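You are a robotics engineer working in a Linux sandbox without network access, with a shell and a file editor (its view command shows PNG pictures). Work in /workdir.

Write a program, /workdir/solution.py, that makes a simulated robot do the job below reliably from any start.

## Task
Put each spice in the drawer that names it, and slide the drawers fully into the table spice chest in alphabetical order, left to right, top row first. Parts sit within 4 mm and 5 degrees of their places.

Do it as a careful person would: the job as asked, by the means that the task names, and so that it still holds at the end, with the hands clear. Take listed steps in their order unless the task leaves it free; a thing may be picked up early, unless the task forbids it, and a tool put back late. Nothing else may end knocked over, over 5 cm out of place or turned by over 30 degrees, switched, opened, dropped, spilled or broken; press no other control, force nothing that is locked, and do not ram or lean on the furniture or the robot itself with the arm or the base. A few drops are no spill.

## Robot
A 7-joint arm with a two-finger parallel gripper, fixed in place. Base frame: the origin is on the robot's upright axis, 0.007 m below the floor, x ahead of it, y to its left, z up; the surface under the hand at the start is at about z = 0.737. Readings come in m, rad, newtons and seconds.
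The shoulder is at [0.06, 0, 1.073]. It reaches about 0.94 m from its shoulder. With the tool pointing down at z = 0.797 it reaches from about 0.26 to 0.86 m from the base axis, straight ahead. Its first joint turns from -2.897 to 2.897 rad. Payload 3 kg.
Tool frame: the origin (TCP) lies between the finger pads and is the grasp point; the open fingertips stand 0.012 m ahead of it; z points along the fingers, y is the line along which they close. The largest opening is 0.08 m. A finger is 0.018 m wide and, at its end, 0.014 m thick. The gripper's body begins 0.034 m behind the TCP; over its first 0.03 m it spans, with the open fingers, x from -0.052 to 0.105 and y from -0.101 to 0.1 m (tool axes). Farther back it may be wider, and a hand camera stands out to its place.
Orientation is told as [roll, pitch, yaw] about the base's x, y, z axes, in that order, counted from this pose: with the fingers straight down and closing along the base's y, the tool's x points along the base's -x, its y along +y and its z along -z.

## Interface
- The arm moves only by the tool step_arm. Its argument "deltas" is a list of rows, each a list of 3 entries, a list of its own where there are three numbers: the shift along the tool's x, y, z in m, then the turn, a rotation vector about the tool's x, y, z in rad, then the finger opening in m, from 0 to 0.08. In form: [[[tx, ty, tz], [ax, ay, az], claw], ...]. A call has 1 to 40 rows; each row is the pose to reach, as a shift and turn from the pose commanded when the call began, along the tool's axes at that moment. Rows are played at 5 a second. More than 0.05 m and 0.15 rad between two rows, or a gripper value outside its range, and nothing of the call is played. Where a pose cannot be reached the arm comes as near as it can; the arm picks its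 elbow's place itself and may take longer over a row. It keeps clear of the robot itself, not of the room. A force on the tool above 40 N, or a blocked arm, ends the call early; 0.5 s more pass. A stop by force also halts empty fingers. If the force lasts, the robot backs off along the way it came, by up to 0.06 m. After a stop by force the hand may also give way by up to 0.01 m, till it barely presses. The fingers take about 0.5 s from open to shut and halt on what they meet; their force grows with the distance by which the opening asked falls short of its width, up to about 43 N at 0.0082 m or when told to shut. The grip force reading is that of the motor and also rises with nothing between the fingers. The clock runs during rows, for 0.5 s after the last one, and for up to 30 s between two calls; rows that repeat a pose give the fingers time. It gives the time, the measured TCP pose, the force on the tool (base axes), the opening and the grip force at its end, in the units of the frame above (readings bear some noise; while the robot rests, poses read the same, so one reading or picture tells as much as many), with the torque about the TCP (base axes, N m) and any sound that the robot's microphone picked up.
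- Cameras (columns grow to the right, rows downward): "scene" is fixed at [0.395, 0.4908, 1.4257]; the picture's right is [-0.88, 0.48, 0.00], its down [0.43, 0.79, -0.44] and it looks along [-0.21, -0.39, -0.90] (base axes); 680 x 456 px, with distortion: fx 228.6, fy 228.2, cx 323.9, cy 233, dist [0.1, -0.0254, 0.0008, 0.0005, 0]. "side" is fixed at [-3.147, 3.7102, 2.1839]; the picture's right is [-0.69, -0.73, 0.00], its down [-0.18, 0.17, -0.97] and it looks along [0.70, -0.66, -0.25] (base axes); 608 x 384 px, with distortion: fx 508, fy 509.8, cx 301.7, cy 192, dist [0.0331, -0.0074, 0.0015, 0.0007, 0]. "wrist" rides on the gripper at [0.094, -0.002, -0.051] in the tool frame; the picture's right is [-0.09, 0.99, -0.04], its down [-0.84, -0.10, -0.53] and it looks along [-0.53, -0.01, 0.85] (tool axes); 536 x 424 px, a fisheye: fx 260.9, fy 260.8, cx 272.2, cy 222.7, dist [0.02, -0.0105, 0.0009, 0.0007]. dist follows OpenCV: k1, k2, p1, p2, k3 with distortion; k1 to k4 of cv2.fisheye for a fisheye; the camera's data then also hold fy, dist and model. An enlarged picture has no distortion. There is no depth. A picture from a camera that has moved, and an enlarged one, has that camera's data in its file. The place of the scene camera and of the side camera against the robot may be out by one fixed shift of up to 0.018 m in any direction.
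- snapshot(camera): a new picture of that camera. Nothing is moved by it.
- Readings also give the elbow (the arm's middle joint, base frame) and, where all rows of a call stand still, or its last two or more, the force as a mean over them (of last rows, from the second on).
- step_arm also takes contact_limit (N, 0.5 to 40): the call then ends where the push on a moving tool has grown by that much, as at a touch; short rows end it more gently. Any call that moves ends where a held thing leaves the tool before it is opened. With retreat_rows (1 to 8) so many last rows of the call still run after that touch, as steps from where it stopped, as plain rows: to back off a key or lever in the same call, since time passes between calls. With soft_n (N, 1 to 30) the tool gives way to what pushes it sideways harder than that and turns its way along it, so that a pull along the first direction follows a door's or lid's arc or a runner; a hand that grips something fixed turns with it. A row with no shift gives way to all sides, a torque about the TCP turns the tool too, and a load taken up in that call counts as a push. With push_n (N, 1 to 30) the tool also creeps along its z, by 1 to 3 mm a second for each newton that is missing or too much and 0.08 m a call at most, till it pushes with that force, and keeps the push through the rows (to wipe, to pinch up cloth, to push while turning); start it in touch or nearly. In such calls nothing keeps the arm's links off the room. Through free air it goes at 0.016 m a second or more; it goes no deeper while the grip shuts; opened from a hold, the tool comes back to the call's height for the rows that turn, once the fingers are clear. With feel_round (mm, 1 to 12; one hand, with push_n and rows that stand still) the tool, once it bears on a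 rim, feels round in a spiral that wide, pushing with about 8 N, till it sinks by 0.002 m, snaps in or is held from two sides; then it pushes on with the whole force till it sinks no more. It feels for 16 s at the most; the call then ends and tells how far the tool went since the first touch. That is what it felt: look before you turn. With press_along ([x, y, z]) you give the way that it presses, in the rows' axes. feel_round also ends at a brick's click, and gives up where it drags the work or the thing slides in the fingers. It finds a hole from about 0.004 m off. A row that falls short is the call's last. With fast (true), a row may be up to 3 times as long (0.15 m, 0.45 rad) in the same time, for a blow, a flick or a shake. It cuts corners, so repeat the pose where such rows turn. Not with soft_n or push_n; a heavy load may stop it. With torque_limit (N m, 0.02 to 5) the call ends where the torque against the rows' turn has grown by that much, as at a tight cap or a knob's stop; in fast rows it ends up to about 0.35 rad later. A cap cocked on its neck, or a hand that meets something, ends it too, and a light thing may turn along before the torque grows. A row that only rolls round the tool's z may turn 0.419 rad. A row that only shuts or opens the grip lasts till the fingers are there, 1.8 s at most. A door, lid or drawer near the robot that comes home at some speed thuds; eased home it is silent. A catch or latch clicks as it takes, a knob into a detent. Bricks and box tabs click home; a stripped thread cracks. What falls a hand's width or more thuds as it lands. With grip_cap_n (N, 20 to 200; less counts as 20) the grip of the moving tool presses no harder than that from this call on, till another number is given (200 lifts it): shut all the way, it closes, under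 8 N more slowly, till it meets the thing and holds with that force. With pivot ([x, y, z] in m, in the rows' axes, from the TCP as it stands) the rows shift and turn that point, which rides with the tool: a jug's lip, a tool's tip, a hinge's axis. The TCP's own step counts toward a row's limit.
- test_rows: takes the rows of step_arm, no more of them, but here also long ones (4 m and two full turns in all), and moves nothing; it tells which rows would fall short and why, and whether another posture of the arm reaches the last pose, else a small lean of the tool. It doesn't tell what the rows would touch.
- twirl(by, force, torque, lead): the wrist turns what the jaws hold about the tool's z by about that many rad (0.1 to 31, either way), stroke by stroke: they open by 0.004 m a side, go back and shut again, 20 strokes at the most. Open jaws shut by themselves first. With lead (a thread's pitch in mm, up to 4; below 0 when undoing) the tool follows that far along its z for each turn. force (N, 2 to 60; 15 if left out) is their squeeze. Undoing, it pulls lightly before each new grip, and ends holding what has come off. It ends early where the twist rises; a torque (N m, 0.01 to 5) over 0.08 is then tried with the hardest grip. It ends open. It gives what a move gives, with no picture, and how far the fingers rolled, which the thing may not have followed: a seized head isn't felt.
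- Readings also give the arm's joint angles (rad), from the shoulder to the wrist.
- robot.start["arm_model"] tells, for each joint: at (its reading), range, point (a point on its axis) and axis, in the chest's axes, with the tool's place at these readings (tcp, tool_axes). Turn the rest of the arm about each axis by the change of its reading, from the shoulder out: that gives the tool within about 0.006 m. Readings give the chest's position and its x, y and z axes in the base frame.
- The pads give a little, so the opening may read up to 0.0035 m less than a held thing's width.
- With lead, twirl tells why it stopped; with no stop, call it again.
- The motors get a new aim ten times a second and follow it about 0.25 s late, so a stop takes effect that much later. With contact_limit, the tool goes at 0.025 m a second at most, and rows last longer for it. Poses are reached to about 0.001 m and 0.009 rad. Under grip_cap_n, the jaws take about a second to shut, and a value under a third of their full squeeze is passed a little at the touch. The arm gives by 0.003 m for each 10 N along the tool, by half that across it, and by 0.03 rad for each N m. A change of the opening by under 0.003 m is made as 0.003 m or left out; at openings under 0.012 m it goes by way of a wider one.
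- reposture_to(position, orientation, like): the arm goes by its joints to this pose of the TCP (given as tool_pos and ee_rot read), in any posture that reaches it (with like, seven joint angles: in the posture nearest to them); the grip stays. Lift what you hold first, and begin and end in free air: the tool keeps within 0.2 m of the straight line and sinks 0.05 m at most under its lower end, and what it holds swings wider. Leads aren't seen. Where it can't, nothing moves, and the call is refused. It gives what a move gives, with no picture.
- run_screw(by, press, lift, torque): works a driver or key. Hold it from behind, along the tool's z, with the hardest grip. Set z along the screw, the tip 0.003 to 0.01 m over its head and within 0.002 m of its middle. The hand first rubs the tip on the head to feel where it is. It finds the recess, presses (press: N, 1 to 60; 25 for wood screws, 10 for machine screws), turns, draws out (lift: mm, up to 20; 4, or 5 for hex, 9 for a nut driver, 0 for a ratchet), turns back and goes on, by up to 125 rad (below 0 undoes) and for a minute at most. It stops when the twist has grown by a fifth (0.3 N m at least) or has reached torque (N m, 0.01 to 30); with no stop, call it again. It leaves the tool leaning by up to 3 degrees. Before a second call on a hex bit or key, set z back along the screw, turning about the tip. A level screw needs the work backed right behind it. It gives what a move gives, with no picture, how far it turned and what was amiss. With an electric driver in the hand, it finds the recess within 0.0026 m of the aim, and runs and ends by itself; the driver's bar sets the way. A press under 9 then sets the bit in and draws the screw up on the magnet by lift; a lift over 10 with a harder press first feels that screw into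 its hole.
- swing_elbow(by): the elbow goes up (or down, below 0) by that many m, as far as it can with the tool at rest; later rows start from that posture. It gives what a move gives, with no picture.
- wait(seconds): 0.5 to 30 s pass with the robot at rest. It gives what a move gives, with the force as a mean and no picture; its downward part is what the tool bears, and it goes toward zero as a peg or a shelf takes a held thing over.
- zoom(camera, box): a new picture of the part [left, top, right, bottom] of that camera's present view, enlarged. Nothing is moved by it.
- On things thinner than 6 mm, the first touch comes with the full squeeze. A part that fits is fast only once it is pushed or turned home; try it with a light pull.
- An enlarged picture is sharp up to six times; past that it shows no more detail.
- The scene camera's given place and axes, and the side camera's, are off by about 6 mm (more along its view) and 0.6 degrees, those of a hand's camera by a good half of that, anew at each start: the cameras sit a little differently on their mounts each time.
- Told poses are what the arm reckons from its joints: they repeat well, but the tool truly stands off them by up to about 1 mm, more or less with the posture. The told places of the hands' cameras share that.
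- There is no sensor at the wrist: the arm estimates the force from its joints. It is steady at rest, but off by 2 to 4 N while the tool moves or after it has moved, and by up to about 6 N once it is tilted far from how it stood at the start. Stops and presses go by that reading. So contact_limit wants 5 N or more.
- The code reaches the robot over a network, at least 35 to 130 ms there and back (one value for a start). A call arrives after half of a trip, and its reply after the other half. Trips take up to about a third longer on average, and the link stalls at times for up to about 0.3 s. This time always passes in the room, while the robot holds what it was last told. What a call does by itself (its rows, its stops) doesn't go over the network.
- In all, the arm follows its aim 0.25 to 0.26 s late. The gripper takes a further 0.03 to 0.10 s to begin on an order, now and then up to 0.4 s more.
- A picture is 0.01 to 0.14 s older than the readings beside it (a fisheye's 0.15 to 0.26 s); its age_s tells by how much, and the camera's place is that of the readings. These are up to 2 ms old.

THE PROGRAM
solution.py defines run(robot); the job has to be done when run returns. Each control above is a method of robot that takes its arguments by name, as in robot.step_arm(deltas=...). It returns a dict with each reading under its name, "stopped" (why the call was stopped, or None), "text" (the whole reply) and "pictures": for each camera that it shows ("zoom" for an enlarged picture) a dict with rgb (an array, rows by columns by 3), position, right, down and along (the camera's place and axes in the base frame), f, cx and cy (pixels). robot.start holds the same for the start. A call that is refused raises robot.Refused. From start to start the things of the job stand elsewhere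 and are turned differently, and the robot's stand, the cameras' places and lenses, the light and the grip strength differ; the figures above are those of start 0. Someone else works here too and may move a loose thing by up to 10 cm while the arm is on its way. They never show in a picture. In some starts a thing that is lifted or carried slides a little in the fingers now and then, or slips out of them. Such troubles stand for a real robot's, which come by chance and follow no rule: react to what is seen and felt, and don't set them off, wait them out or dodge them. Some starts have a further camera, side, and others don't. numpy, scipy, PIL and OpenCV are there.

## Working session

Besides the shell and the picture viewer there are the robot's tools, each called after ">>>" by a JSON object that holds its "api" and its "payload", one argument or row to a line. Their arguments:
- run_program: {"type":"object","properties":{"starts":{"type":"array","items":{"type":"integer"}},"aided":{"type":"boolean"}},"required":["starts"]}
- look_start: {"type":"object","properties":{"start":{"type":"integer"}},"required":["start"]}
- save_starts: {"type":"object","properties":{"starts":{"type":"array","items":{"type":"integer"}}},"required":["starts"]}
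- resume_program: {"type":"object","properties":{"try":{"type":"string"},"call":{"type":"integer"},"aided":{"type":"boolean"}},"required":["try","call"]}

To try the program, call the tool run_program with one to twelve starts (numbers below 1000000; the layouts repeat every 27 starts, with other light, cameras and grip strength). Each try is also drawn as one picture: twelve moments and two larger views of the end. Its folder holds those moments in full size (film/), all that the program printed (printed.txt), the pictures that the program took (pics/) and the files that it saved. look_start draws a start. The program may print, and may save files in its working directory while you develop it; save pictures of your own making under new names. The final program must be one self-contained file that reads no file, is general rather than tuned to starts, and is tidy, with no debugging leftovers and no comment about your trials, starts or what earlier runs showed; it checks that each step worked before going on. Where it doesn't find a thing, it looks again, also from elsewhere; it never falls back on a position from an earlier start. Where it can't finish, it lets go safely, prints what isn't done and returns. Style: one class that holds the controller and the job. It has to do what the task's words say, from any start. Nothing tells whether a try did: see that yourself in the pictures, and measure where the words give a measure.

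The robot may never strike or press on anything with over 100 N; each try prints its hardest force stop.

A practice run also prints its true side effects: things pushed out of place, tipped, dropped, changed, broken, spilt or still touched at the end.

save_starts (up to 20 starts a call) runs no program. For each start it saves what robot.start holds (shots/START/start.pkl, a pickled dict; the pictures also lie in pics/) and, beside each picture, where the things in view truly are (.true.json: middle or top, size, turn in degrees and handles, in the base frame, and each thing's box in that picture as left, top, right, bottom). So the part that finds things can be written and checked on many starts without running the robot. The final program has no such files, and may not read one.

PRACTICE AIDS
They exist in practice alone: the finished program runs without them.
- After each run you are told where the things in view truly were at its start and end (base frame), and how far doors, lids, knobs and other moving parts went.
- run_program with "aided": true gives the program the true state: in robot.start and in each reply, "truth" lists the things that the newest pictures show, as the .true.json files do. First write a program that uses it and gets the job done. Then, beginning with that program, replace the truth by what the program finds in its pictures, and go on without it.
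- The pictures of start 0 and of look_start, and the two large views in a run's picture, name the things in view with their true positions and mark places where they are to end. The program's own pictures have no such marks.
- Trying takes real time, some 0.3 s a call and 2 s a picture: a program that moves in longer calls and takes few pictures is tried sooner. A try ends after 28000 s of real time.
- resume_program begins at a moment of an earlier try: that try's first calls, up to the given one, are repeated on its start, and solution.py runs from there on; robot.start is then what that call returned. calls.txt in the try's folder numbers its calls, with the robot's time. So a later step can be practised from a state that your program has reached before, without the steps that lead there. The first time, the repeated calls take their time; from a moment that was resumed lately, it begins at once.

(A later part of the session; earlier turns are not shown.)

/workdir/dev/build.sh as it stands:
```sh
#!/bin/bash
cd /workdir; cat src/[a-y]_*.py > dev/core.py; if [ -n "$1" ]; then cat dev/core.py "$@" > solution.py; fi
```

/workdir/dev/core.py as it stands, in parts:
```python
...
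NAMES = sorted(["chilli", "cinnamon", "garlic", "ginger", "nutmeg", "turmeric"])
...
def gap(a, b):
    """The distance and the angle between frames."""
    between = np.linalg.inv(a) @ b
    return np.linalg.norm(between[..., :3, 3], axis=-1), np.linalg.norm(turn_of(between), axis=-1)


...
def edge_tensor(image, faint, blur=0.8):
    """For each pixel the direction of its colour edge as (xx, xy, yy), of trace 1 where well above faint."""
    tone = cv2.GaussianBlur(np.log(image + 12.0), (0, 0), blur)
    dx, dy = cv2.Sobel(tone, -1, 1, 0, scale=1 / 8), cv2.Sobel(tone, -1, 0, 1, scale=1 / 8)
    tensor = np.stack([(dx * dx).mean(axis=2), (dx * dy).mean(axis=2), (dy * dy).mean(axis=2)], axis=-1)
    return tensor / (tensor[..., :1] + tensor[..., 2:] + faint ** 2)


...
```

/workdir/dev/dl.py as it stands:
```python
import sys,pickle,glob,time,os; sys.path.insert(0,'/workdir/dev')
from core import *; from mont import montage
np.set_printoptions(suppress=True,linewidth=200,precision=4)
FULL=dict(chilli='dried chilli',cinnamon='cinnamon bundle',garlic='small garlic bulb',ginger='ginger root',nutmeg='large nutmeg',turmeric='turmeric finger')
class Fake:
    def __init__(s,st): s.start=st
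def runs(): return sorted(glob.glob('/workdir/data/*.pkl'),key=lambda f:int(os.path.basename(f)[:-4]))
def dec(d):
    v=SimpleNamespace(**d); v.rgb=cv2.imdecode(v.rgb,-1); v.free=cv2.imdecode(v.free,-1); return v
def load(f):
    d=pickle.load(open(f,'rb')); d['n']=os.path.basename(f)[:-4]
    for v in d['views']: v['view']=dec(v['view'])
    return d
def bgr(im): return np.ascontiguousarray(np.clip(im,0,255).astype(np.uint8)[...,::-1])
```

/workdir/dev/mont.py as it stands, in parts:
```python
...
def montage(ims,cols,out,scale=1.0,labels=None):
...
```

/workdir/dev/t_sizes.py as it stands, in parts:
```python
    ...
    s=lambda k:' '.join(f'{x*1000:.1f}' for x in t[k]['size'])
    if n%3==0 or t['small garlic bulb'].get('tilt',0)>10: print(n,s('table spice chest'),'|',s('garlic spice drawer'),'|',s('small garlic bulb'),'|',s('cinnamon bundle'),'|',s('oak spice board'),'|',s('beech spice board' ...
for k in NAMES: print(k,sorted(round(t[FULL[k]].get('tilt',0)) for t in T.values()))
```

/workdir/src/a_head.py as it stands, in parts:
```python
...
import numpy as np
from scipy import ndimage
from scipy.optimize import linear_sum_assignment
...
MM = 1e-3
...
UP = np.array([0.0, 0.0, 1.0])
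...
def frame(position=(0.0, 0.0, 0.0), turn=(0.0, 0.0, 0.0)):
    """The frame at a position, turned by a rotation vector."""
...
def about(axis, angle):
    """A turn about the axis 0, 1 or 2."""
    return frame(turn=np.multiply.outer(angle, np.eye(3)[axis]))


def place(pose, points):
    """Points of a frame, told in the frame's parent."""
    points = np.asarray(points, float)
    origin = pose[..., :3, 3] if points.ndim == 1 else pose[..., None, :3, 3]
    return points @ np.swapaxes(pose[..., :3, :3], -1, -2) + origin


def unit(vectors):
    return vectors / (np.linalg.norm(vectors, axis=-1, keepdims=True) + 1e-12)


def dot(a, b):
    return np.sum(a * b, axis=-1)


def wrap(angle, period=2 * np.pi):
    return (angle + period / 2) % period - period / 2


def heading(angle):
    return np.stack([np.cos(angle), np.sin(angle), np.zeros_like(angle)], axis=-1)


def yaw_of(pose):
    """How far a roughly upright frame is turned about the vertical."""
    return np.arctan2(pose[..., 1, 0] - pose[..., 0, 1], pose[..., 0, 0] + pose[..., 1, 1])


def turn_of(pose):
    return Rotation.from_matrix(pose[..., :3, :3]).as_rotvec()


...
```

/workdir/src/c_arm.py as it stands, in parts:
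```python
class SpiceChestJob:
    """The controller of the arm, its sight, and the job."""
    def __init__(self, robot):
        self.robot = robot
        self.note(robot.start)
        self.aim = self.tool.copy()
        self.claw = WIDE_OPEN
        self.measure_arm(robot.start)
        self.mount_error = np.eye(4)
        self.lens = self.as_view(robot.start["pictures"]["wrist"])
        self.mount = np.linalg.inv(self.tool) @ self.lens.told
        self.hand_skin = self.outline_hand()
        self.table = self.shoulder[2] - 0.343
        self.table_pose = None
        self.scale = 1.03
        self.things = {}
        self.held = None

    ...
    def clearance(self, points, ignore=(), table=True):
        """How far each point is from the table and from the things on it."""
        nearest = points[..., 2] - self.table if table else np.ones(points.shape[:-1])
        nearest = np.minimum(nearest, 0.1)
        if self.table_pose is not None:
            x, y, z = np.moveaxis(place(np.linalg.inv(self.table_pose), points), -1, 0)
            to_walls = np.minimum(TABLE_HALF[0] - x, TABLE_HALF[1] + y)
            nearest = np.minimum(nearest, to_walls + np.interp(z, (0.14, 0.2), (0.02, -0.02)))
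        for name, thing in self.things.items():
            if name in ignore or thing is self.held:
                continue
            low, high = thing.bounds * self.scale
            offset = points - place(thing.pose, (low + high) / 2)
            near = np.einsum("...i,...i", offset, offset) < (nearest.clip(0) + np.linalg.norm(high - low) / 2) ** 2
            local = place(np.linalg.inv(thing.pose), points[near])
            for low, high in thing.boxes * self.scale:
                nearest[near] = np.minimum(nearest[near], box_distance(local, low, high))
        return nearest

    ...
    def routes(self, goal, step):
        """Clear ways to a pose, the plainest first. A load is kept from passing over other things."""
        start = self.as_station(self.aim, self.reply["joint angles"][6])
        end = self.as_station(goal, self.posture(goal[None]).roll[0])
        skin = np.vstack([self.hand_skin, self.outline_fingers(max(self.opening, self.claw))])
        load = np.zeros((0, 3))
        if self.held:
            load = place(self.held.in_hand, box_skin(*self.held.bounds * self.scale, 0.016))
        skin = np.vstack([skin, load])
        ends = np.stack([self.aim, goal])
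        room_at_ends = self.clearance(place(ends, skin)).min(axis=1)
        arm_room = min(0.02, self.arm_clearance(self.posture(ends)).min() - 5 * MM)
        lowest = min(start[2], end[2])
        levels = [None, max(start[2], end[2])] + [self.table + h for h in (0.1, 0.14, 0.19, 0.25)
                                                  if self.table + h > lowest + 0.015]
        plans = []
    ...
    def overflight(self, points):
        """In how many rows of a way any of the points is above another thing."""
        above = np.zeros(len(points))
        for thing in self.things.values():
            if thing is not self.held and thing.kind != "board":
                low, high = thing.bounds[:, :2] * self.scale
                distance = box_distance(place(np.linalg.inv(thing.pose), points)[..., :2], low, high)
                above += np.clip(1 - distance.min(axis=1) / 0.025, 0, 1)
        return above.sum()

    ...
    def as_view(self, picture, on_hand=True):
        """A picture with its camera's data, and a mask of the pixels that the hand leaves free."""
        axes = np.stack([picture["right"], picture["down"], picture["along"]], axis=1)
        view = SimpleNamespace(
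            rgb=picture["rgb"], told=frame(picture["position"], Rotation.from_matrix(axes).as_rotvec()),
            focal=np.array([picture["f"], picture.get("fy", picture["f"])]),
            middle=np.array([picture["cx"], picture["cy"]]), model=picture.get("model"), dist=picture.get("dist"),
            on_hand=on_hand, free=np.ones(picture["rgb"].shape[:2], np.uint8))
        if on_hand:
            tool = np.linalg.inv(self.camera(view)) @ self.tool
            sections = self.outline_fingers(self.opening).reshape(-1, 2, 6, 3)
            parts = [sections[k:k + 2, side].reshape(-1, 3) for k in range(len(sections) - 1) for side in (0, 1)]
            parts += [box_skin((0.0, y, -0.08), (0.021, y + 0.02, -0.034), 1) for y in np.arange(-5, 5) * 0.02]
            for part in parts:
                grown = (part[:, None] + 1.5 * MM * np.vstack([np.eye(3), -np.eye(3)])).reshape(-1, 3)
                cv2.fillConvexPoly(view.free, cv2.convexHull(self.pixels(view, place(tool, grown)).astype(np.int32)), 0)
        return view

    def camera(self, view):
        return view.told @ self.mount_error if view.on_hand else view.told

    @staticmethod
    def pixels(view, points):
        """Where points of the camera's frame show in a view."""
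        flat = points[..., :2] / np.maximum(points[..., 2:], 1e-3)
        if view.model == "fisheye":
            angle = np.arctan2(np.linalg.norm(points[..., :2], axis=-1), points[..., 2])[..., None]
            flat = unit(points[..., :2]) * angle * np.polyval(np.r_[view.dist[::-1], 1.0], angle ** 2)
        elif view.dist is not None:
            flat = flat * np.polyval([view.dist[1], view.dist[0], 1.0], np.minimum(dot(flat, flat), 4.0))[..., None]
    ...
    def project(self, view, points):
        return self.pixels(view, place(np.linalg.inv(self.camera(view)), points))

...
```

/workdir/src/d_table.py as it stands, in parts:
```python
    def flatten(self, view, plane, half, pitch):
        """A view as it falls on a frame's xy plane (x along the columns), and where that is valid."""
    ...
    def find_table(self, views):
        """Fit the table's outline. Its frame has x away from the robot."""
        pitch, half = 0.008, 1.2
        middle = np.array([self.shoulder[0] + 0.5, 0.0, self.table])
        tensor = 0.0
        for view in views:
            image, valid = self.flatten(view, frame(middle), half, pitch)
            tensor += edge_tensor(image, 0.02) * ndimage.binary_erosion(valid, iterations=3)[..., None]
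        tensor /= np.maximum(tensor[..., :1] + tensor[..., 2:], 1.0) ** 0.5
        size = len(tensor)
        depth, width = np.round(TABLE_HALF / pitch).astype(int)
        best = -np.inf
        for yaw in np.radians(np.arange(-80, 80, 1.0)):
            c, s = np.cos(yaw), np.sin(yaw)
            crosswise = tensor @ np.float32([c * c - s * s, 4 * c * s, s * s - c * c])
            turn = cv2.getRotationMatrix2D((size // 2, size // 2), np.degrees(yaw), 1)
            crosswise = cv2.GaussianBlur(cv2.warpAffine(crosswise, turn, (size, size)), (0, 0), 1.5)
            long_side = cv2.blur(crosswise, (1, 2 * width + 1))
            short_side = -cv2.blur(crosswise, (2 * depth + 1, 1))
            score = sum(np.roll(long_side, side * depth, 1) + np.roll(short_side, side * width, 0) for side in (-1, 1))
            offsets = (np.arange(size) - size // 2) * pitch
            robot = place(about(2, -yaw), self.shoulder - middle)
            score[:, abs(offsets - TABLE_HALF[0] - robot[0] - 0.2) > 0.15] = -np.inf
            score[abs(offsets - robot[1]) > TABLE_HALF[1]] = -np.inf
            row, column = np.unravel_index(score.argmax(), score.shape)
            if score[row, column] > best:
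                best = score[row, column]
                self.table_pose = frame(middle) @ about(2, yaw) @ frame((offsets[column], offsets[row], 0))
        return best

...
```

```bash
cd /workdir && cat > src/b_models.py <<'E'
# The shapes of the things, in mm at their nominal size. Each stands on its xy plane. For the chest and the
# drawers, x runs to the right as seen from the front and y to the rear.

def rectangle(axis, level, first, second):
    """The edges of a rectangle that lies across an axis."""
    corners = [np.insert([float(first[i]), second[k]], axis, level) for i, k in ((0, 0), (1, 0), (1, 1), (0, 1))]
    return list(zip(corners, corners[1:] + corners[:1]))


def mirrored(edges):
    return [*np.array(edges, float), *np.array(edges) * (-1, 1, 1)]


def along_edges(edges, spacing):
    """Points along straight edges, and the direction at each."""
    points, directions = [], []
    for a, b in np.array(edges, float):
        count = max(1, round(np.linalg.norm(b - a) / spacing))
        points.extend(a + np.outer((np.arange(count) + 0.8) / (count + 0.6), b - a))
        directions.extend([unit(b - a)] * count)
    return np.array(points) * MM, np.array(directions)


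def angular_shape(kind, edges, spacing, boxes, level):
    """A shape with fixed edges. Its level is the height of the outline that it shows from above."""
    points, directions = along_edges(edges, spacing)
    boxes = np.array(boxes) * MM
    return SimpleNamespace(kind=kind, points=points, directions=directions, balls=None, boxes=boxes, level=level * MM,
                           bounds=np.array([boxes[:, 0].min(axis=0), boxes[:, 1].max(axis=0)]))


TABLE_HALF = np.array([0.43, 0.65])
SLOTS = np.array([(x, -42.5, z) for z in (74.3, 32.4) for x in (-55.1, 0.0, 55.1)]) * MM
CHEST = angular_shape(
    "chest",
    [edge for x, y, z in SLOTS / MM for edge in rectangle(1, y, (x - 24.3, x + 24.3), (z, z + 35.05))]
    + rectangle(2, 119.7, (-56, 56), (-25.2, 3.2)) + rectangle(2, 119.1, (-92, 92), (-45.5, 45.5))[1:]
    + rectangle(2, 0.5, (-95, 95), (-47, 48))
    + mirrored([((0, -45.5, 109.4), (92, -45.5, 109.4)), ((0, -42.5, 20.7), (85.8, -42.5, 20.7)),
                ((85.8, -42.5, 20.7), (85.8, -42.5, 109.4)), ((85.8, 43.1, 20.7), (85.8, 43.1, 109.4)),
                ((85.8, -42.5, 20.7), (85.8, 43.1, 20.7))]),
    8, [((-92, -45.5, 109.4), (92, 45.5, 119.1)), ((-85.8, -42.5, 0), (85.8, 43.1, 109.4)),
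        ((-95, -47, 0), (95, 48, 20.7))], 119.4)
DRAWER = angular_shape(
    "drawer",
    rectangle(2, 33.5, (-23.25, 23.25), (0, 6.2)) + rectangle(1, 0, (-21.1, 21.1), (19.3, 30.7))
    + rectangle(2, 3.75, (-19.5, 19.5), (53.4, 66.5))[::2]
    + mirrored([((0, 0, 0), (23.25, 0, 0)), ((23.25, 0, 0), (23.25, 0, 33.5)), ((23.25, 6.2, 0), (23.25, 6.2, 33.5)),
                ((23.25, 6.2, 33.5), (23.25, 73.5, 33.5)), ((19.65, 6.2, 33.5), (19.65, 73.5, 33.5)),
                ((23.25, 6.2, 0), (23.25, 73.5, 0)), ((23.25, 73.5, 33.5), (20.9, 79.1, 31)),
                ((0, 79.1, 31), (19.65, 79.1, 31)), ((0, 75.4, 31), (19.65, 75.4, 31)),
                ((0, 79.1, 2.1), (19.65, 79.1, 2.1)), ((19.65, 6.2, 3.75), (19.65, 6.2, 33.5)),
                ((0, 6.2, 3.75), (19.65, 6.2, 3.75))]),
    4, [((-23.25, 0, 0), (23.25, 6.2, 33.5)), ((-23.25, 0, 0), (-19.65, 73.5, 33.5)),
        ((19.65, 0, 0), (23.25, 73.5, 33.5)), ((-20.9, 75.4, 2.1), (20.9, 79.1, 31)),
        ((-23.25, 0, 0), (23.25, 73.5, 3.75)), ((-6, -15.2, 7), (6, 0, 19))], 33.5)
BOARD = angular_shape("board", rectangle(2, 10, (-43, 43), (-109, 109)) + rectangle(2, 0, (-43, 43), (-109, 109)),
                      8, [((-43, -109, 0), (43, 109, 10))], 10)


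def hidden_by(boxes, points, eye):
    """Which points the boxes hide from an eye."""
    ray = eye - points + 1e-12
    first, second = (boxes[:, None, 0] - points) / ray, (boxes[:, None, 1] - points) / ray
    enter, leave = np.minimum(first, second).max(axis=2), np.maximum(first, second).min(axis=2)
    return ((leave > enter) & (leave > 0) & (enter < 1)).any(axis=0)


def contour(shape, eye):
    """The points of a shape's edges that show from an eye, and the edge's direction at each."""
    if shape.balls is None:
        shown = ~hidden_by(shape.boxes + np.array([[0.4], [-0.4]]) * MM, shape.points, eye)
        return shape.points[shown], shape.directions[shown]
    centres, radii = shape.balls[:, :3], shape.balls[:, 3]
    ray = unit(eye - centres.mean(axis=0))
    across = unit(np.cross(ray, (0.01, 1.0, 0.0)))
    outward = heading(np.arange(48) * np.pi / 24)[:, :2] @ [across, np.cross(ray, across)]
    points = (centres[:, None] + radii[:, None, None] * outward).reshape(-1, 3)
    directions = np.tile(np.cross(ray, outward), (len(radii), 1))
    shown = (np.linalg.norm(np.cross(points[:, None] - centres, ray), axis=-1) > radii - 0.02 * MM).all(axis=1)
    spaced = np.unique(np.round(points[shown] / (2 * MM)), axis=0, return_index=True)[1]
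    return points[shown][spaced], directions[shown][spaced]


def edge_field(image, faint, blur=0.8):
    """For each pixel its colour edge as a complex number: twice the angle of its normal, of size 1 well above faint."""
    tone = cv2.GaussianBlur(np.log(image + 12.0), (0, 0), blur)
    slope = cv2.Sobel(tone, -1, 1, 0, scale=1 / 8) + 1j * cv2.Sobel(tone, -1, 0, 1, scale=1 / 8)
    return (slope ** 2).mean(axis=2) / ((abs(slope) ** 2).mean(axis=2) + faint ** 2)


def sample(image, spots):
    """The values of an image at pixel positions of any array shape."""
    values = cv2.remap(image, spots.reshape(len(spots), -1, 2).astype(np.float32), None, cv2.INTER_LINEAR)
    return values.reshape(spots.shape[:-1] + image.shape[2:])


E
python3 - <<'E'
import re
p='/workdir/src/d_table.py'; s=open(p).read()
s=s.replace("""        tensor = 0.0
        for view in views:
            image, valid = self.flatten(view, frame(middle), half, pitch)
            tensor += edge_tensor(image, 0.02) * ndimage.binary_erosion(valid, iterations=3)[..., None]
        tensor /= np.maximum(tensor[..., :1] + tensor[..., 2:], 1.0) ** 0.5
        size = len(tensor)
""","""        field = 0.0
        for view in views:
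            image, valid = self.flatten(view, frame(middle), half, pitch)
            field += edge_field(image, 0.02) * ndimage.binary_erosion(valid, iterations=3)
        field /= np.maximum(abs(field), 1.0) ** 0.5
        size = len(field)
""").replace("""            c, s = np.cos(yaw), np.sin(yaw)
            crosswise = tensor @ np.float32([c * c - s * s, 4 * c * s, s * s - c * c])
""","""            crosswise = (field * np.exp(-2j * yaw)).real.astype(np.float32)
""")
open(p,'w').write(s)
p='/workdir/src/c_arm.py'; s=open(p).read()
s=s.replace("thing.bounds * self.scale","thing.shape.bounds * thing.size").replace("thing.boxes * self.scale","thing.shape.boxes * thing.size").replace("self.held.bounds * self.scale","self.held.shape.bounds * self.held.size").replace("thing.bounds[:, :2] * self.scale","(thing.shape.bounds * thing.size)[:, :2]").replace('thing.kind != "board"','thing.shape is not BOARD')
s=s.replace("""        for name, thing in self.things.items():
            if name in ignore or thing is self.held:""","""        for thing in self.things:
            if thing in ignore or thing is self.held:""").replace("for thing in self.things.values():","for thing in self.things:").replace("self.things = {}","self.things = []")
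open(p,'w').write(s)
p='/workdir/src/a_head.py'; s=open(p).read()
s=s.replace("from scipy import ndimage","from scipy import fft, ndimage")
open(p,'w').write(s)
E
cat > src/e_sight.py <<'E'
    # Finding shapes in pictures.

    def new_thing(self, shape, pose):
        return SimpleNamespace(key=object(), shape=shape, pose=pose, size=np.full(3, self.scale), name=None)

    def edges_on(self, views, plane, half, pitch, cover=()):
        """The edges that the views show on a plane, the nearer views counting more, without those of known things."""
        total, weights = 0.0, 1e-6
        for view in views:
            image, valid = self.flatten(self.covered(view, cover), plane, half, pitch)
            valid = ndimage.binary_erosion(valid, iterations=2)
            x, y, z = place(np.linalg.inv(plane), self.camera(view)[:3, 3]) / pitch
            rows, columns = (np.arange(size) - size // 2 for size in valid.shape)
            weight = valid * (z ** 2 / ((columns - x) ** 2 + (rows[:, None] - y) ** 2 + z ** 2)) ** 4
            grain = z / view.focal[0]
            total += weight * edge_field(image, view.faint / max(grain, 1.0), max(0.7, 0.6 * grain))
            weights += weight
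        return (total / weights).astype(np.complex64)

    def covered(self, view, things):
        """A view in which the things are masked; of a board only the rim."""
        free = view.free.copy()
        for thing in things:
            low, high = thing.shape.bounds * thing.size + np.array([[-2], [2]]) * MM
            parts = thing.shape.boxes * thing.size + np.array([[-2], [2]]) * MM
            if thing.shape is DRAWER:
                parts = [((low[0], -2 * MM, 0), high), parts[-1]]
            elif thing.shape is BOARD:
                parts = [(np.minimum(a, b) - (1.5 * MM, 1.5 * MM, a[2]), np.maximum(a, b) + 1.5 * MM)
                         for a, b in zip(*[(BOARD.points + way * BOARD.directions)[BOARD.points[:, 2] > 0] * thing.size
                                           for way in (-7 * MM, 7 * MM)])]
            for low, high in parts:
                corners = np.array(list(product(*zip(low, high))))
                spots = self.project(view, place(thing.pose, (corners[:, None] + corners).reshape(-1, 3) / 2))
                cv2.fillConvexPoly(free, cv2.convexHull(spots.clip(-5000, 5000).round().astype(np.int32)), 0)
        return SimpleNamespace(**{**vars(view), "free": free})

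    def matches(self, field, plane, pitch, shape, blur, count):
        """The best places on a plane for a shape's outline from above, as things with a score."""
        points, directions = contour(shape, UP * 10)
        if shape.balls is None:
            on_top = (abs(points[:, 2] - shape.level) < 3 * MM) & (abs(directions[:, 2]) < 0.7)
            points, directions = points[on_top], directions[on_top]
        middle = np.r_[(points[:, :2].min(axis=0) + points[:, :2].max(axis=0)) / 2, shape.level] * self.scale
        offsets = (points * self.scale - middle) @ (1, 1j, 0) / pitch
        votes = -(directions @ (1, 1j, 0)) ** 2 / len(points)
        reach = abs(offsets).max()
        size = [fft.next_fast_len(int(length + reach) + 1) for length in field.shape]
        spectrum = ndimage.fourier_gaussian(fft.fft2(field, size), blur / pitch)
        best, best_yaw = np.full(field.shape, -1.0, np.float32), np.zeros(field.shape)
        for yaw in np.linspace(0, 2 * np.pi, 2 * int(2 * reach * pitch / blur + 4), endpoint=False):
            kernel, turned = np.zeros(size, np.complex64), np.round(offsets * np.exp(1j * yaw))
            np.add.at(kernel, (turned.imag.astype(int), turned.real.astype(int)), votes * np.exp(2j * yaw))
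            score = fft.ifft2(spectrum * fft.fft2(kernel).conj()).real[:len(field), :field.shape[1]]
            best_yaw[score > best] = yaw
            np.maximum(best, score, out=best)
        found = []
        for _ in range(count):
            row, column = np.unravel_index(best.argmax(), best.shape)
            spot = frame(((column - best.shape[1] // 2) * pitch, (row - len(best) // 2) * pitch, 0))
            found.append(self.new_thing(shape, plane @ spot @ about(2, best_yaw[row, column]) @ frame(-middle)))
            found[-1].score = best[row, column]
            cv2.circle(best, (int(column), int(row)), int(np.ptp(points[:, 0]) / pitch), -1.0, -1)
        return found

    def edges_near(self, view, thing, window):
        """For the points of a thing's edges that should show, the picture's best edge within a window (m) of each."""
        eye = self.camera(view)[:3, 3]
        local, directions = contour(thing.shape, place(np.linalg.inv(thing.pose), eye) / thing.size)
        points = place(thing.pose, local * thing.size)
        spots = self.project(view, points)
        along = self.project(view, points + MM * directions @ thing.pose[:3, :3].T) - spots
        zoom = view.focal[0] / np.linalg.norm(points - eye, axis=1)
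        shown = (sample(view.inner, spots) > 0) & (np.linalg.norm(along, axis=1) > 0.3 * MM * zoom)
        for other in self.things:
            if other is not thing and other.shape in (CHEST, DRAWER):
                inside = np.linalg.inv(other.pose)
                boxes = other.shape.boxes * other.size + np.array([[-2], [2]]) * MM * (other.shape is DRAWER)
                shown &= ~hidden_by(boxes, place(inside, points), place(inside, eye))
        if shown.sum() < 8:
            return None
        local, spots, along, zoom = local[shown], spots[shown], unit(along[shown]), zoom[shown]
        normal = along[:, ::-1] * (1, -1)
        steps = np.linspace(-1.2, 1.2, 41)
        reach = np.maximum(window * zoom, 1.5)
        probes = spots[:, None] + (reach[:, None] * steps)[..., None] * normal[:, None]
        spread = (zoom[:, None] * np.linspace(-1, 1, 5) * MM)[..., None] * along[:, None]
        dx, dy = (sample(slope, probes[:, :, None] + spread[:, None]).mean(axis=2) for slope in view.slopes)
        across, lengthwise = (np.linalg.norm(dx * way[:, :1, None] + dy * way[:, 1:, None], axis=-1)
                              for way in (normal, along))
        peaks = (across[:, 1:-1] >= across[:, :-2]) & (across[:, 1:-1] > across[:, 2:])
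        clear = np.maximum(across - 1.3 * lengthwise, 0)[:, 1:-1] * peaks
        index, best = np.arange(len(spots)), (clear * np.exp(-0.8 * steps[1:-1] ** 2)).argmax(axis=1)
        before, peak, after = (across[index, best + k] for k in range(3))
        offset = steps[best + 1] + (steps[1] - steps[0]) * np.clip(
            (after - before) / (4 * peak - 2 * after - 2 * before + 1e-9), -0.5, 0.5)
        trust = clear[index, best] ** 2 / (clear[index, best] ** 2 + view.noise ** 2)
        return SimpleNamespace(local=local, normal=normal, spots=spots + normal * (offset * reach)[:, None], trust=trust,
                               reach=reach, support=trust * np.exp(-offset ** 2), share=shown.mean())

    def fit(self, views, thing, windows, freedom, mount_freedom=(0,) * 6):
        """Move a thing's model onto the edges in the views, in ever narrower windows (mm). Gives their support.

        The freedoms tell how far shift, turn, size and stretch of the thing, and the camera's mount, may be off.
        """
        spread = np.r_[np.pad(freedom, (0, 10 - len(freedom))), mount_freedom]
        moves = np.diag(spread)[spread > 0]
        pose, size, mount_error = thing.pose, thing.size, self.mount_error

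        def apply(amounts):
            change = amounts @ moves
            thing.pose = pose @ frame(change[:3], change[3:6])
            thing.size = size * (1 + change[6] + change[7:10])
            self.mount_error = mount_error @ frame(change[10:13], change[13:])

        def misses(amounts):
            apply(amounts)
            return np.concatenate([dot(self.project(view, place(thing.pose, edges.local * thing.size)) - edges.spots,
                                       edges.normal) for view, edges in seen])

        state, seen = np.zeros(len(moves)), []
        for window in windows:
            seen = [(view, edges) for view in views if (edges := self.edges_near(view, thing, window * MM))]
            if not seen:
                return 0.0
            trust, reach = (np.concatenate([getattr(edges, name) for _, edges in seen]) for name in ("trust", "reach"))
            miss = misses(state)
            slopes = np.stack([(misses(state + 1e-3 * move) - miss) / 1e-3 for move in np.eye(len(state))], axis=1)
            step = np.zeros(len(state))
            for softness in (1.0, 0.5, 0.3, 0.3):
                weight = trust / (1 + ((miss + slopes @ step) / (softness * reach)) ** 2) / (0.5 * reach) ** 2
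                step = -np.linalg.solve(slopes.T * weight @ slopes + np.eye(len(state)), slopes.T * weight @ miss + state)
            state = state + step
            apply(state)
        thing.share = max(edges.share for _, edges in seen)
        return np.concatenate([edges.support for _, edges in seen]).mean()

    # The chest.

    def spot_chest(self, views):
        """Find the chest in the survey, and with it the height of the table."""
        found = []
        for lift in (-0.012, 0.0, 0.012):
            plane = self.table_pose @ frame((0, 0, CHEST.level * self.scale + lift))
            found += self.matches(self.edges_on(views, plane, TABLE_HALF - 0.05, 4 * MM), plane, 4 * MM, CHEST, 5 * MM, 1)
        best = max(found, key=lambda thing: thing.score)
        found = [self.new_thing(CHEST, best.pose @ about(2, turn)) for turn in (0, np.pi)]
        for chest in found:
            chest.score = self.fit(views, chest, (12, 9, 7, 5, 4, 3, 3), (0.02, 0.02, 0.02, 0, 0, 0.2, 0.04))
        return max(found, key=lambda thing: thing.score)

E
python3 - <<'E'
p='/workdir/src/c_arm.py'; s=open(p).read()
s=s.replace("""                cv2.fillConvexPoly(view.free, cv2.convexHull(self.pixels(view, place(tool, grown)).astype(np.int32)), 0)
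        return view
""","""                cv2.fillConvexPoly(view.free, cv2.convexHull(self.pixels(view, place(tool, grown)).astype(np.int32)), 0)
        return self.with_slopes(view)

    @staticmethod
    def with_slopes(view):
        \"\"\"Add to a view its brightness slopes, and the slope under which an edge is lost in the grain.\"\"\"
        smooth = cv2.GaussianBlur(view.rgb.astype(np.float32), (0, 0), 0.6 if view.dist is not None else 0.9)
        view.slopes = [cv2.Sobel(smooth, -1, 1 - k, k, scale=1 / 8) for k in (0, 1)]
        view.inner = cv2.erode(view.free, np.ones((7, 7), np.uint8), borderValue=0)
        steepness = np.linalg.norm(view.slopes[0][::3, ::3], axis=-1)
        view.noise = 2.0 * np.median(steepness) + 0.6
        view.faint = 1.5 * view.noise / (np.median(smooth[::3, ::3]) + 12.0)
        return view
""")
open(p,'w').write(s)
p='/workdir/dev/dl.py'; s=open(p).read()
s=s.replace("v.free=cv2.imdecode(v.free,-1); return v","v.free=cv2.imdecode(v.free,-1); return SpiceChestJob.with_slopes(v)")
s+='''
def tagged(d,t): return [v['view'] for v in d['views'] if v['tag']==t]
def job(d):
    j=SpiceChestJob(Fake(d['start'])); f=f'/workdir/cache/t{d["n"]}.pkl'
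    if os.path.exists(f): j.table_pose=pickle.load(open(f,'rb'))
    else:
        j.find_table([j.lens,j.as_view(d['start']['pictures']['scene'],False)]+tagged(d,'table')); pickle.dump(j.table_pose,open(f,'wb'))
    return j
def pmap(f,xs):
    import multiprocessing as mp
    cv2.setNumThreads(1)
    with mp.Pool(2) as p: return p.map(f,xs,1)
def files(): return [f'/workdir/data/{n}.pkl' for n in sys.argv[1:]] or runs()
'''
s="import os; os.environ['OMP_NUM_THREADS']=os.environ['OPENBLAS_NUM_THREADS']='1'\n"+s
open(p,'w').write(s)
E
mkdir -p cache; cat > dev/t_chest.py <<'E'
from dl import *
def one(f):
    d=load(f); j=job(d); t0=time.time(); c=j.spot_chest(tagged(d,'survey')); t=d['truth']['table spice chest']
    def err(): return np.r_[(c.pose[:3,3]-(*t['centre'][:2],t['foot_top_z'][0]))*1000,np.degrees(wrap(yaw_of(c.pose)-np.radians(t['yaw']))),c.size[0]*190-t['size'][0]*1000].round(1)
    e0=err(); t1=time.time(); V=tagged(d,'chest')+tagged(d,'survey')
    s=j.fit(V,c,(7,5,4,3,2,1.5,1,1),(.02,.02,.02,0,0,.2,.04),(.004,)*3+(.008,)*3)
    pickle.dump((c.pose,c.size,j.mount_error),open(f'cache/c{d["n"]}.pkl','wb'))
    return f"{d['n']} {c.score:.2f} {e0} {s:.2f} {err()} {(j.mount_error[:3,3]*1000).round(1)} {(turn_of(j.mount_error)*1000).round(0)} n={V[0].noise:.1f} {t1-t0:.1f}s {time.time()-t1:.1f}s"
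print('\n'.join(pmap(one,files())))
E
dev/build.sh; time python3 dev/t_chest.py
```

```text
0 0.74 [-3.3  2.9  5.8  0.5 -0.7] 0.80 [-0.3 -0.1 -0.4 -0.2 -0.6] [ 0.5 -4.1  5.9] [ 4. -1.  0.] n=2.4 0.9s 0.4s
1 0.77 [ 1.2 -0.   5.6 -0.   0.1] 0.78 [ 0.9 -0.8 -0.1 -0.2  0.3] [ 1.4 -0.6  5.2] [-1. -3.  2.] n=2.1 1.0s 0.5s
2 0.63 [-0.8 -8.3 -3.1  0.1 -1.6] 0.77 [-0.7  0.3 -0.6  0.5 -0.3] [-1.7  4.6 -1.5] [-12.  -4.  -5.] n=1.7 1.0s 0.5s
3 0.81 [ 1.6 -0.8 -0.2  0.  -1. ] 0.84 [-0.1 -0.5 -0.2 -0.  -0.5] [1.2 1.1 0.2] [ 1. -1.  3.] n=1.4 0.9s 0.5s
4 0.66 [ 1.5 -4.5  4.4 -0.4 -0.2] 0.72 [-1.2  0.4 -0.8 -0.4  0. ] [3.2 4.  7.1] [ 5. -1. -6.] n=2.1 1.0s 0.5s
5 0.71 [ 1.3  2.3  4.6 -0.2 -0.3] 0.76 [ 0.4  0.1 -0.2 -0.3 -0.2] [ 1.8 -2.   4.9] [ 1. -2.  1.] n=2.6 0.9s 0.5s
6 0.70 [-1.7  3.6 -4.   0.2 -1.5] 0.78 [-0.   0.7 -0.8  0.1 -0.4] [ 0.4 -2.7 -4.4] [ 0. -2. -0.] n=2.3 1.0s 0.5s
7 0.73 [ 3.7  1.4 -0.9  0.3 -0.4] 0.79 [ 0.4  0.1 -0.1  0.1 -0.1] [ 0.4  0.9 -0.7] [1. 7. 5.] n=2.1 0.9s 0.5s
8 0.75 [-0.2 -3.9 -1.2 -0.6  1.6] 0.85 [-0.3  0.4  0.  -0.4 -0.8] [-0.4  3.7  1. ] [-0.  4. -8.] n=1.6 1.0s 0.5s
9 0.71 [ 1.3 -5.9  1.5 -0.7 -0.2] 0.79 [-0.8 -1.1 -0.8 -0.5 -0.3] [2.5 2.4 4.4] [-4. -6.  2.] n=2.1 1.0s 0.5s
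10 0.70 [-0.4 -2.9  1.2 -0.4 -0.1] 0.78 [-0.3  0.1 -0.8 -0.4 -0.1] [-0.1 -0.   2.4] [-8. -2. -4.] n=1.7 0.9s 0.5s
11 0.84 [ 0.1 -0.6 -1.7  0.3 -0.3] 0.83 [-0.5  0.1 -0.1  0.4 -0. ] [-1.7  0.2 -1.6] [-1.  5. -0.] n=2.0 0.9s 0.5s
12 0.84 [-0.5  2.5 -2.5 -0.2 -0.9] 0.84 [-0.4 -0.3  0.1 -0.3  0.2] [ 2.3 -0.6 -3.4] [ 4. -4.  3.] n=1.6 1.0s 0.5s
13 0.79 [-1.6  1.9  3.7 -0.4 -1.9] 0.83 [ 0.4 -0.3 -0.2 -0.5 -0.4] [-2.  -2.8  1.6] [ 1. -1.  4.] n=1.9 1.0s 0.5s
14 0.63 [ 3.7  2.8 -3.2 -0.1 -0.4] 0.78 [ 0.6  0.6 -0.1 -0.5 -0.7] [ 2.1 -1.3 -4. ] [-1.  3.  5.] n=1.7 0.9s 0.5s
15 0.77 [-0.1 -3.   2.  -0.7 -0.2] 0.83 [-0.5 -0.  -0.3 -0.5 -0.1] [-1.6  2.2  2.5] [-1.  3. -1.] n=1.7 1.0s 0.6s
16 0.68 [-0.2 -5.4  5.3 -0.4 -0.5] 0.43 [ 0.2 -2.1  1.5 -0.3  0.9] [-0.   0.8  3.3] [-5. -5. -2.] n=2.5 0.9s 0.5s
17 0.77 [-2.1 -0.8  1.6  0.7 -1.3] 0.80 [ 0.3 -0.5 -0.2  0.3 -0.7] [-3.1 -1.3  1. ] [-2.  3. -6.] n=1.4 0.9s 0.5s
18 0.71 [ 2.6 -0.4 -1.1 -0.6  0.1] 0.82 [-0.   0.3 -0.  -0.5 -0. ] [ 0.4 -0.6 -1.5] [-5.  7. -3.] n=2.3 0.9s 0.5s
19 0.71 [ 3.1 -3.1 -1.4 -0.   0.5] 0.79 [-0.1  0.3  0.4  0.1 -0.6] [2.7 2.1 1.1] [-0. -1.  0.] n=1.9 0.9s 0.5s
20 0.69 [ 0.1  0.2 -2.7 -0.2 -0.4] 0.81 [ 0.1 -0.7  0.2 -0.3  0.2] [-0.2 -0.1 -2.4] [ 4.  2. -5.] n=1.5 0.9s 0.5s
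21 0.77 [-1.1 -2.  -5.4 -0.7 -0.7] 0.81 [-0.1  0.3 -0.8 -0.5 -0. ] [-1.   0.8 -4.8] [-3. -1. -2.] n=1.6 1.0s 0.5s
22 0.69 [ 1.2 -2.3  0.   0.2  0.3] 0.80 [-0.1 -0.7 -1.   0.1  0.9] [-1.4  0.3  1.7] [-1.  4.  6.] n=1.7 0.9s 0.5s
23 0.73 [ 3.  -2.8 -3.   0.1  0.2] 0.77 [-0.6 -0.6 -0.7  0.3  0.1] [ 1.3  2.3 -2.3] [1. 4. 5.] n=2.4 0.9s 0.5s
24 0.64 [ 3.9  1.6 -1.3 -0.1  1.2] 0.78 [ 1.   0.8 -0.2 -0.5  0.2] [ 0.8  0.9 -0.5] [2. 6. 5.] n=2.3 0.9s 0.5s
25 0.70 [ 2.4 -0.4  3.2 -0.3  0.3] 0.79 [-0.5  0.8 -1.2 -0.5  0.2] [ 1.6 -0.2  4.3] [-2.  3.  2.] n=1.8 1.0s 0.5s
26 0.76 [-0.3 -4.6 -0.8 -0.5 -0.8] 0.84 [-0.2  0.3 -0.4 -0.4  0.3] [-0.4  2.4  0.1] [-5. -7. -4.] n=2.0 0.9s 0.5s
27 0.72 [ 1.7 -1.4 -0.3 -0.5 -0.6] 0.79 [-0.6 -0.1 -0.4 -0.1 -0.6] [0.4 2.8 1.4] [ 3. -3.  0.] n=2.1 0.9s 0.5s
28 0.74 [-0.7  3.7 -1.6  0.1 -0.3] 0.84 [ 0.   0.4  0.1 -0.1  0.4] [-0.8 -2.4 -2.1] [1. 7. 5.] n=1.8 0.9s 0.5s
29 0.75 [ 0.3 -4.5  0.8  0.4 -1.3] 0.82 [ 0.2 -0.6 -0.1  0.4 -0.3] [0.8 2.8 1. ] [ 0. -3. -1.] n=1.8 0.9s 0.5s
30 0.76 [ 0.5 -1.4 -8.6  0.2  0.3] 0.79 [-1.  -0.1 -0.3  0.1 -0.1] [ 1.   0.4 -7.5] [-5. -2.  2.] n=2.6 1.0s 0.5s
31 0.65 [-0.5 -3.9 -3.7 -1.3 -0.3] 0.76 [-0.7 -0.3 -0.7 -0.4  0.1] [-0.9  3.2 -2.2] [-0. -0.  2.] n=2.4 1.0s 0.5s
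32 0.76 [ 2.8 -4.2  2.5 -0.4  1.9] 0.83 [ 0.  -0.4 -0.6 -0.5  0.4] [1.2 2.6 6.9] [-1. -1.  2.] n=1.6 0.9s 0.5s
33 0.67 [ 2.  -1.1 -5.3  0.2 -1. ] 0.76 [ 0.3  0.6 -0.8  0.1 -0.6] [-1.1  2.  -4.9] [1. 2. 6.] n=1.9 1.0s 0.5s
34 0.78 [-0.7 -0.1 -4.6  0.1 -1.8] 0.81 [ 0.2  0.2 -1.1  0.1  0.1] [-1.8  0.9 -4.6] [ 4. -1.  5.] n=1.8 0.9s 0.5s
35 0.78 [-1.3 -1.  -4.4 -0.6 -1.4] 0.79 [-0.4  0.7  0.  -0.4 -0.9] [-1.5  0.8 -4.8] [-2.  1. -2.] n=1.7 1.0s 0.5s
real	0m39.704s
user	1m14.860s
sys	0m2.965s
```

```bash
cd /workdir && sed -i 's/(74.3, 32.4)/(73.9, 32.0)/; s/119\.7/119.3/g; s/119\.1/118.7/g; s/119\.4/119.0/g; s/109\.4/109.0/g; s/20\.7/20.3/g; s/rectangle(2, 0.5,/rectangle(2, 0.1,/' src/b_models.py && dev/build.sh && sed -i 's/(7,5,4,3,2,1.5,1,1)/(14,12,10,8,7,6,5,4,3,2,1.5,1,1)/' dev/t_chest.py && python3 dev/t_chest.py | awk '{print}' | sed 's/.*\] \(0\.[0-9]*\) \[/\1 [/' | sort | head -3
cat >> dev/dl.py <<'E'
def caljob(d):
    j=job(d); p,s,j.mount_error=pickle.load(open(f'/workdir/cache/c{d["n"]}.pkl','rb')); j.scale=s[0]; j.chest=j.new_thing(CHEST,p); j.things=[j.chest]; j.table=j.table_pose[2,3]=p[2,3]; return j
def true_drawer(j,t): return frame((*t['centre'][:2],j.table))@about(2,np.radians(t['yaw']))@frame((0,-.0319*j.scale,0))
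def survey_truth(d): return {**d['truth'],**[v for v in d['views'] if v['tag']=='chest'][-1]['truth']}
E
cat > dev/t_drawer.py <<'E'
from dl import *
def one(f):
    d=load(f); j=caljob(d); t0=time.time(); V=tagged(d,'survey'); T=survey_truth(d)
    plane=j.table_pose@frame((0,0,DRAWER.level*j.scale)); F=j.edges_on(V,plane,TABLE_HALF-.02,1.5*MM,j.things)
    M=j.matches(F,plane,1.5*MM,DRAWER,1.5*MM,9); t1=time.time(); out=[]
    P=np.stack([true_drawer(j,T[k+' spice drawer']) for k in NAMES])
    for m in M:
        alt=j.new_thing(DRAWER,m.pose@frame((0,.0791*j.scale,0))@about(2,np.pi))
        near=sorted(V,key=lambda v:np.linalg.norm(v.told[:3,3]-m.pose[:3,3]))[:4]
        ss=[j.fit(near,x,(3,2,1.5,1.5),(.005,.005,0,0,0,.1)) for x in (m,alt)]; b=(m,alt)[np.argmax(ss)]
        e,a=gap(b.pose,P); k=e.argmin(); out.append((m.score,max(ss),min(ss),e[k]*1000,np.degrees(a[k])))
        if len(j.things)<7: j.things.append(b)
    out=np.array(out)
    plane=j.table_pose@frame((0,0,.01)); F=j.edges_on(V,plane,TABLE_HALF-.02,3*MM,j.things)
    B=j.matches(F,plane,3*MM,BOARD,4*MM,3); bo=''
    for m in B:
        m.pose[2,3]=j.table; m.size[:]=1
        s=j.fit(V,m,(12,9,6,4,3,2,1.5),(.01,.01,0,0,0,.1,0,.06,.06,.08)); bo+=f' | {m.score:.2f} {s:.2f}'
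        for n,t in T.items():
            if 'board' in n and np.linalg.norm(m.pose[:2,3]-t['centre'][:2])<.03: bo+=f" {np.linalg.norm(m.pose[:2,3]-t['centre'][:2])*1000:.1f} {(m.size*(86,218,10)-np.array(t['size'])[[1,0,2]]*1000).round(0)}"; j.things.append(m)
    pickle.dump([(t.shape.kind,t.pose,t.size) for t in j.things[1:]],open(f'cache/d{d["n"]}.pkl','wb'))
    return f"{d['n']} {out[5,0]:.2f}/{out[6,0]:.2f} fit {out[:6,1].min():.2f}/{out[6:,1].max():.2f} flip {(out[:6,1]-out[:6,2]).min():.2f} err {out[:6,3].max():.1f} {out[:6,4].max():.1f} {t1-t0:.0f}s"+bo
print('\n'.join(pmap(one,files())))
E
time python3 dev/t_drawer.py
```

```text
0.72 [-1.2  0.4 -0.4 -0.4  0. ] [3.2 4.  7.1] [ 5. -1. -6.] n=2.1 0.9s 0.8s
0.76 [ 0.3  0.6 -0.4  0.1 -0.6] [-1.1  2.  -4.9] [1. 2. 6.] n=1.9 0.9s 0.9s
0.76 [ 0.4  0.1  0.2 -0.3 -0.2] [ 1.8 -1.9  4.9] [ 1. -2.  1.] n=2.6 0.9s 0.8s
0 0.67/0.34 fit 0.69/0.23 flip 0.10 err 0.8 0.4 2s | 0.70 0.85 1.0 [-3. -0. -2.] | 0.59 0.77 0.5 [-2. -1. -2.] | 0.32 0.44
1 0.67/0.34 fit 0.69/0.24 flip 0.14 err 1.9 0.6 2s | 0.71 0.85 1.6 [-1. -1. -1.] | 0.54 0.65 1.3 [-1. -0. -1.] | 0.31 0.43
2 0.68/0.38 fit 0.70/0.30 flip 0.15 err 1.0 0.5 2s | 0.76 0.80 1.0 [-1. -2. -1.] | 0.72 0.77 1.4 [-2. -1. -2.] | 0.33 0.34
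3 0.74/0.44 fit 0.71/0.33 flip 0.14 err 1.8 0.6 2s | 0.82 0.90 1.8 [ 0.  0. -1.] | 0.70 0.82 1.4 [-1. -2. -1.] | 0.36 0.52
4 0.68/0.40 fit 0.64/0.26 flip 0.12 err 1.0 0.5 2s | 0.77 0.88 0.3 [ 0.  1. -4.] | 0.64 0.62 0.7 [-1. -0. -1.] | 0.35 0.48
5 0.66/0.34 fit 0.61/0.25 flip 0.15 err 1.9 0.5 2s | 0.72 0.81 1.5 [ 0.  1. -2.] | 0.64 0.75 1.9 [ 1. -1. -1.] | 0.32 0.45
6 0.64/0.35 fit 0.69/0.24 flip 0.11 err 1.3 0.5 2s | 0.70 0.86 1.1 [ 1.  0. -3.] | 0.62 0.67 0.6 [-2. -2. -3.] | 0.33 0.37
7 0.65/0.31 fit 0.61/0.23 flip 0.12 err 1.6 0.5 2s | 0.75 0.86 0.8 [-1. -2. -0.] | 0.61 0.80 0.9 [-2. -2. -1.] | 0.32 0.49
8 0.73/0.44 fit 0.70/0.35 flip 0.11 err 1.3 0.4 2s | 0.81 0.88 0.9 [-0.  1. -2.] | 0.70 0.78 0.8 [-2. -1. -2.] | 0.37 0.38
9 0.68/0.37 fit 0.75/0.21 flip 0.13 err 1.2 0.5 2s | 0.62 0.84 0.6 [-0. -1. -3.] | 0.40 0.76 1.2 [-2. -2. -2.] | 0.34 0.46
10 0.67/0.37 fit 0.61/0.27 flip 0.12 err 1.0 0.5 2s | 0.76 0.81 1.4 [ 1.  1. -2.] | 0.59 0.65 2.1 [ 1. -2. -3.] | 0.39 0.45
11 0.74/0.35 fit 0.71/0.29 flip 0.12 err 1.5 0.8 2s | 0.80 0.88 0.6 [-0.  1. -2.] | 0.69 0.85 0.2 [ 2. -0. -1.] | 0.36 0.56
12 0.75/0.39 fit 0.78/0.31 flip 0.12 err 0.6 0.6 2s | 0.73 0.91 0.3 [-0. -0. -1.] | 0.71 0.91 0.3 [-1. -0. -1.] | 0.32 0.44
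13 0.71/0.32 fit 0.72/0.20 flip 0.14 err 1.9 0.6 2s | 0.78 0.89 1.7 [-1. -2. -2.] | 0.67 0.84 1.4 [-3. -2. -2.] | 0.32 0.32
14 0.64/0.28 fit 0.67/0.25 flip 0.14 err 1.9 0.5 2s | 0.68 0.81 1.9 [-0.  1. -2.] | 0.60 0.72 0.5 [-2. -1. -1.] | 0.29 0.59
15 0.68/0.31 fit 0.73/0.26 flip 0.11 err 0.8 0.4 2s | 0.78 0.83 0.8 [-0. -0. -2.] | 0.67 0.70 0.6 [-2. -2. -2.] | 0.34 0.40
16 0.61/0.37 fit 0.64/0.23 flip 0.12 err 0.8 0.4 2s | 0.65 0.89 0.3 [ 0. -0. -2.] | 0.48 0.69 0.3 [-1. -1. -1.] | 0.35 0.53
17 0.69/0.40 fit 0.71/0.36 flip 0.12 err 1.6 0.4 2s | 0.67 0.85 1.2 [ 1.  1. -2.] | 0.58 0.78 0.3 [-2. -2. -2.] | 0.41 0.44
18 0.65/0.34 fit 0.64/0.18 flip 0.11 err 2.1 0.5 2s | 0.65 0.84 0.9 [-2. -0. -1.] | 0.52 0.82 1.2 [-3. -2. -2.] | 0.29 0.48
19 0.70/0.35 fit 0.70/0.27 flip 0.10 err 1.0 0.6 2s | 0.78 0.83 1.3 [ 0.  0. -3.] | 0.65 0.87 1.4 [-2. -2. -2.] | 0.33 0.43
20 0.68/0.34 fit 0.70/0.31 flip 0.14 err 1.2 0.5 2s | 0.74 0.86 1.2 [ 1. -2. -3.] | 0.72 0.76 1.5 [-2. -3. -2.] | 0.36 0.44
21 0.68/0.36 fit 0.67/0.24 flip 0.11 err 1.2 0.6 2s | 0.75 0.87 1.0 [-0.  0. -3.] | 0.67 0.78 2.1 [ 1.  1. -2.] | 0.34 0.44
22 0.74/0.39 fit 0.73/0.27 flip 0.12 err 1.4 0.5 2s | 0.78 0.89 1.3 [-0. -0. -1.] | 0.73 0.83 0.7 [ 1. -2. -1.] | 0.38 0.58
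23 0.69/0.37 fit 0.70/0.26 flip 0.15 err 1.3 0.6 2s | 0.70 0.81 1.7 [-0.  0. -3.] | 0.62 0.83 1.0 [-2. -4. -1.] | 0.32 0.33
24 0.61/0.31 fit 0.64/0.29 flip 0.04 err 1.9 0.3 2s | 0.65 0.85 2.1 [ 1.  1. -3.] | 0.59 0.75 | 0.31 0.43
25 0.70/0.36 fit 0.73/0.26 flip 0.15 err 0.6 0.7 2s | 0.72 0.90 1.6 [ 0. -0. -1.] | 0.60 0.84 0.7 [-2. -2. -1.] | 0.36 0.53
26 0.72/0.44 fit 0.70/0.28 flip 0.13 err 0.8 0.4 2s | 0.76 0.84 0.5 [-0. -0. -2.] | 0.73 0.84 1.1 [-2. -1. -1.] | 0.34 0.45
27 0.73/0.37 fit 0.73/0.28 flip 0.11 err 0.8 0.4 2s | 0.77 0.86 0.5 [ 1.  0. -2.] | 0.62 0.80 0.8 [-2.  1. -2.] | 0.34 0.44
28 0.72/0.35 fit 0.78/0.25 flip 0.14 err 1.1 0.6 2s | 0.68 0.88 1.3 [-1. -0. -1.] | 0.56 0.76 0.9 [-3. -1. -1.] | 0.31 0.69
29 0.67/0.49 fit 0.74/0.45 flip 0.15 err 1.7 0.4 2s | 0.77 0.87 1.8 [-0. -1. -2.] | 0.73 0.82 0.3 [-2. -2. -1.] | 0.34 0.51
30 0.69/0.35 fit 0.72/0.29 flip 0.12 err 1.0 0.4 2s | 0.77 0.89 0.6 [ 0.  0. -1.] | 0.58 0.78 1.5 [-1. -2. -1.] | 0.35 0.50
31 0.69/0.35 fit 0.63/0.21 flip 0.11 err 1.2 0.4 2s | 0.73 0.87 0.9 [ 0.  0. -3.] | 0.60 0.63 3.9 [-2.  5. -1.] | 0.34 0.44
32 0.77/0.43 fit 0.78/0.32 flip 0.17 err 1.6 0.4 2s | 0.76 0.84 1.4 [-0. -1. -1.] | 0.71 0.74 0.4 [-3. -2. -0.] | 0.37 0.62
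33 0.70/0.39 fit 0.61/0.20 flip 0.10 err 1.7 0.5 2s | 0.79 0.85 1.7 [ 1.  1. -2.] | 0.70 0.79 1.3 [-2. -1. -2.] | 0.38 0.40
34 0.68/0.33 fit 0.68/0.32 flip 0.10 err 1.5 0.4 2s | 0.82 0.81 1.6 [ 1.  1. -4.] | 0.68 0.85 1.6 [ 1.  0. -1.] | 0.35 0.49
35 0.71/0.42 fit 0.57/0.27 flip 0.09 err 1.2 0.7 2s | 0.80 0.90 1.0 [ 0.  1. -3.] | 0.65 0.77 0.5 [-2. -0. -2.] | 0.34 0.37
real	1m17.830s
user	2m28.181s
sys	0m3.973s
```

```bash
cd /workdir && cat > dev/t_label.py <<'E'
from dl import *
def one(f):
    d=load(f); j=caljob(d); out=[]
    for k in NAMES:
        v=[v for v in d['views'] if v['tag']==f'top:{k} spice drawer'][0]
        t=j.new_thing(DRAWER,true_drawer(j,v['truth'][k+' spice drawer'])); P=t.pose
        s=j.fit([v['view']],t,(3,2,1.5,1,.7),(.005,.005,0,0,0,.1))
        im,ok=j.flatten(v['view'],t.pose@frame(np.array((0,.06,.00375))*j.scale)@about(0,np.pi),np.array((.022,.009))*j.scale,.0002*j.scale)
        im2,ok=j.flatten(v['view'],t.pose@frame(np.array((0,.0031,.0335))*j.scale)@about(0,np.pi),np.array((.022,.002))*j.scale,.0002*j.scale)
        out.append((im,im2,s,gap(P,t.pose)[0]*1000))
    return out
R=pmap(one,files()); pickle.dump(R,open('cache/labels.pkl','wb'))
print(np.percentile([x[2] for r in R for x in r],[0,2,50]),np.percentile([x[3] for r in R for x in r],[50,98,100]))
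montage([bgr(np.vstack([x[0]*200/np.percentile(x[0],90),x[1]])) for r in R[::4] for x in r],6,'view/a.png')
E
python3 dev/t_label.py
```

```text
[0.87   0.8807 0.9258] [0.5975 1.2969 1.487 ]
```

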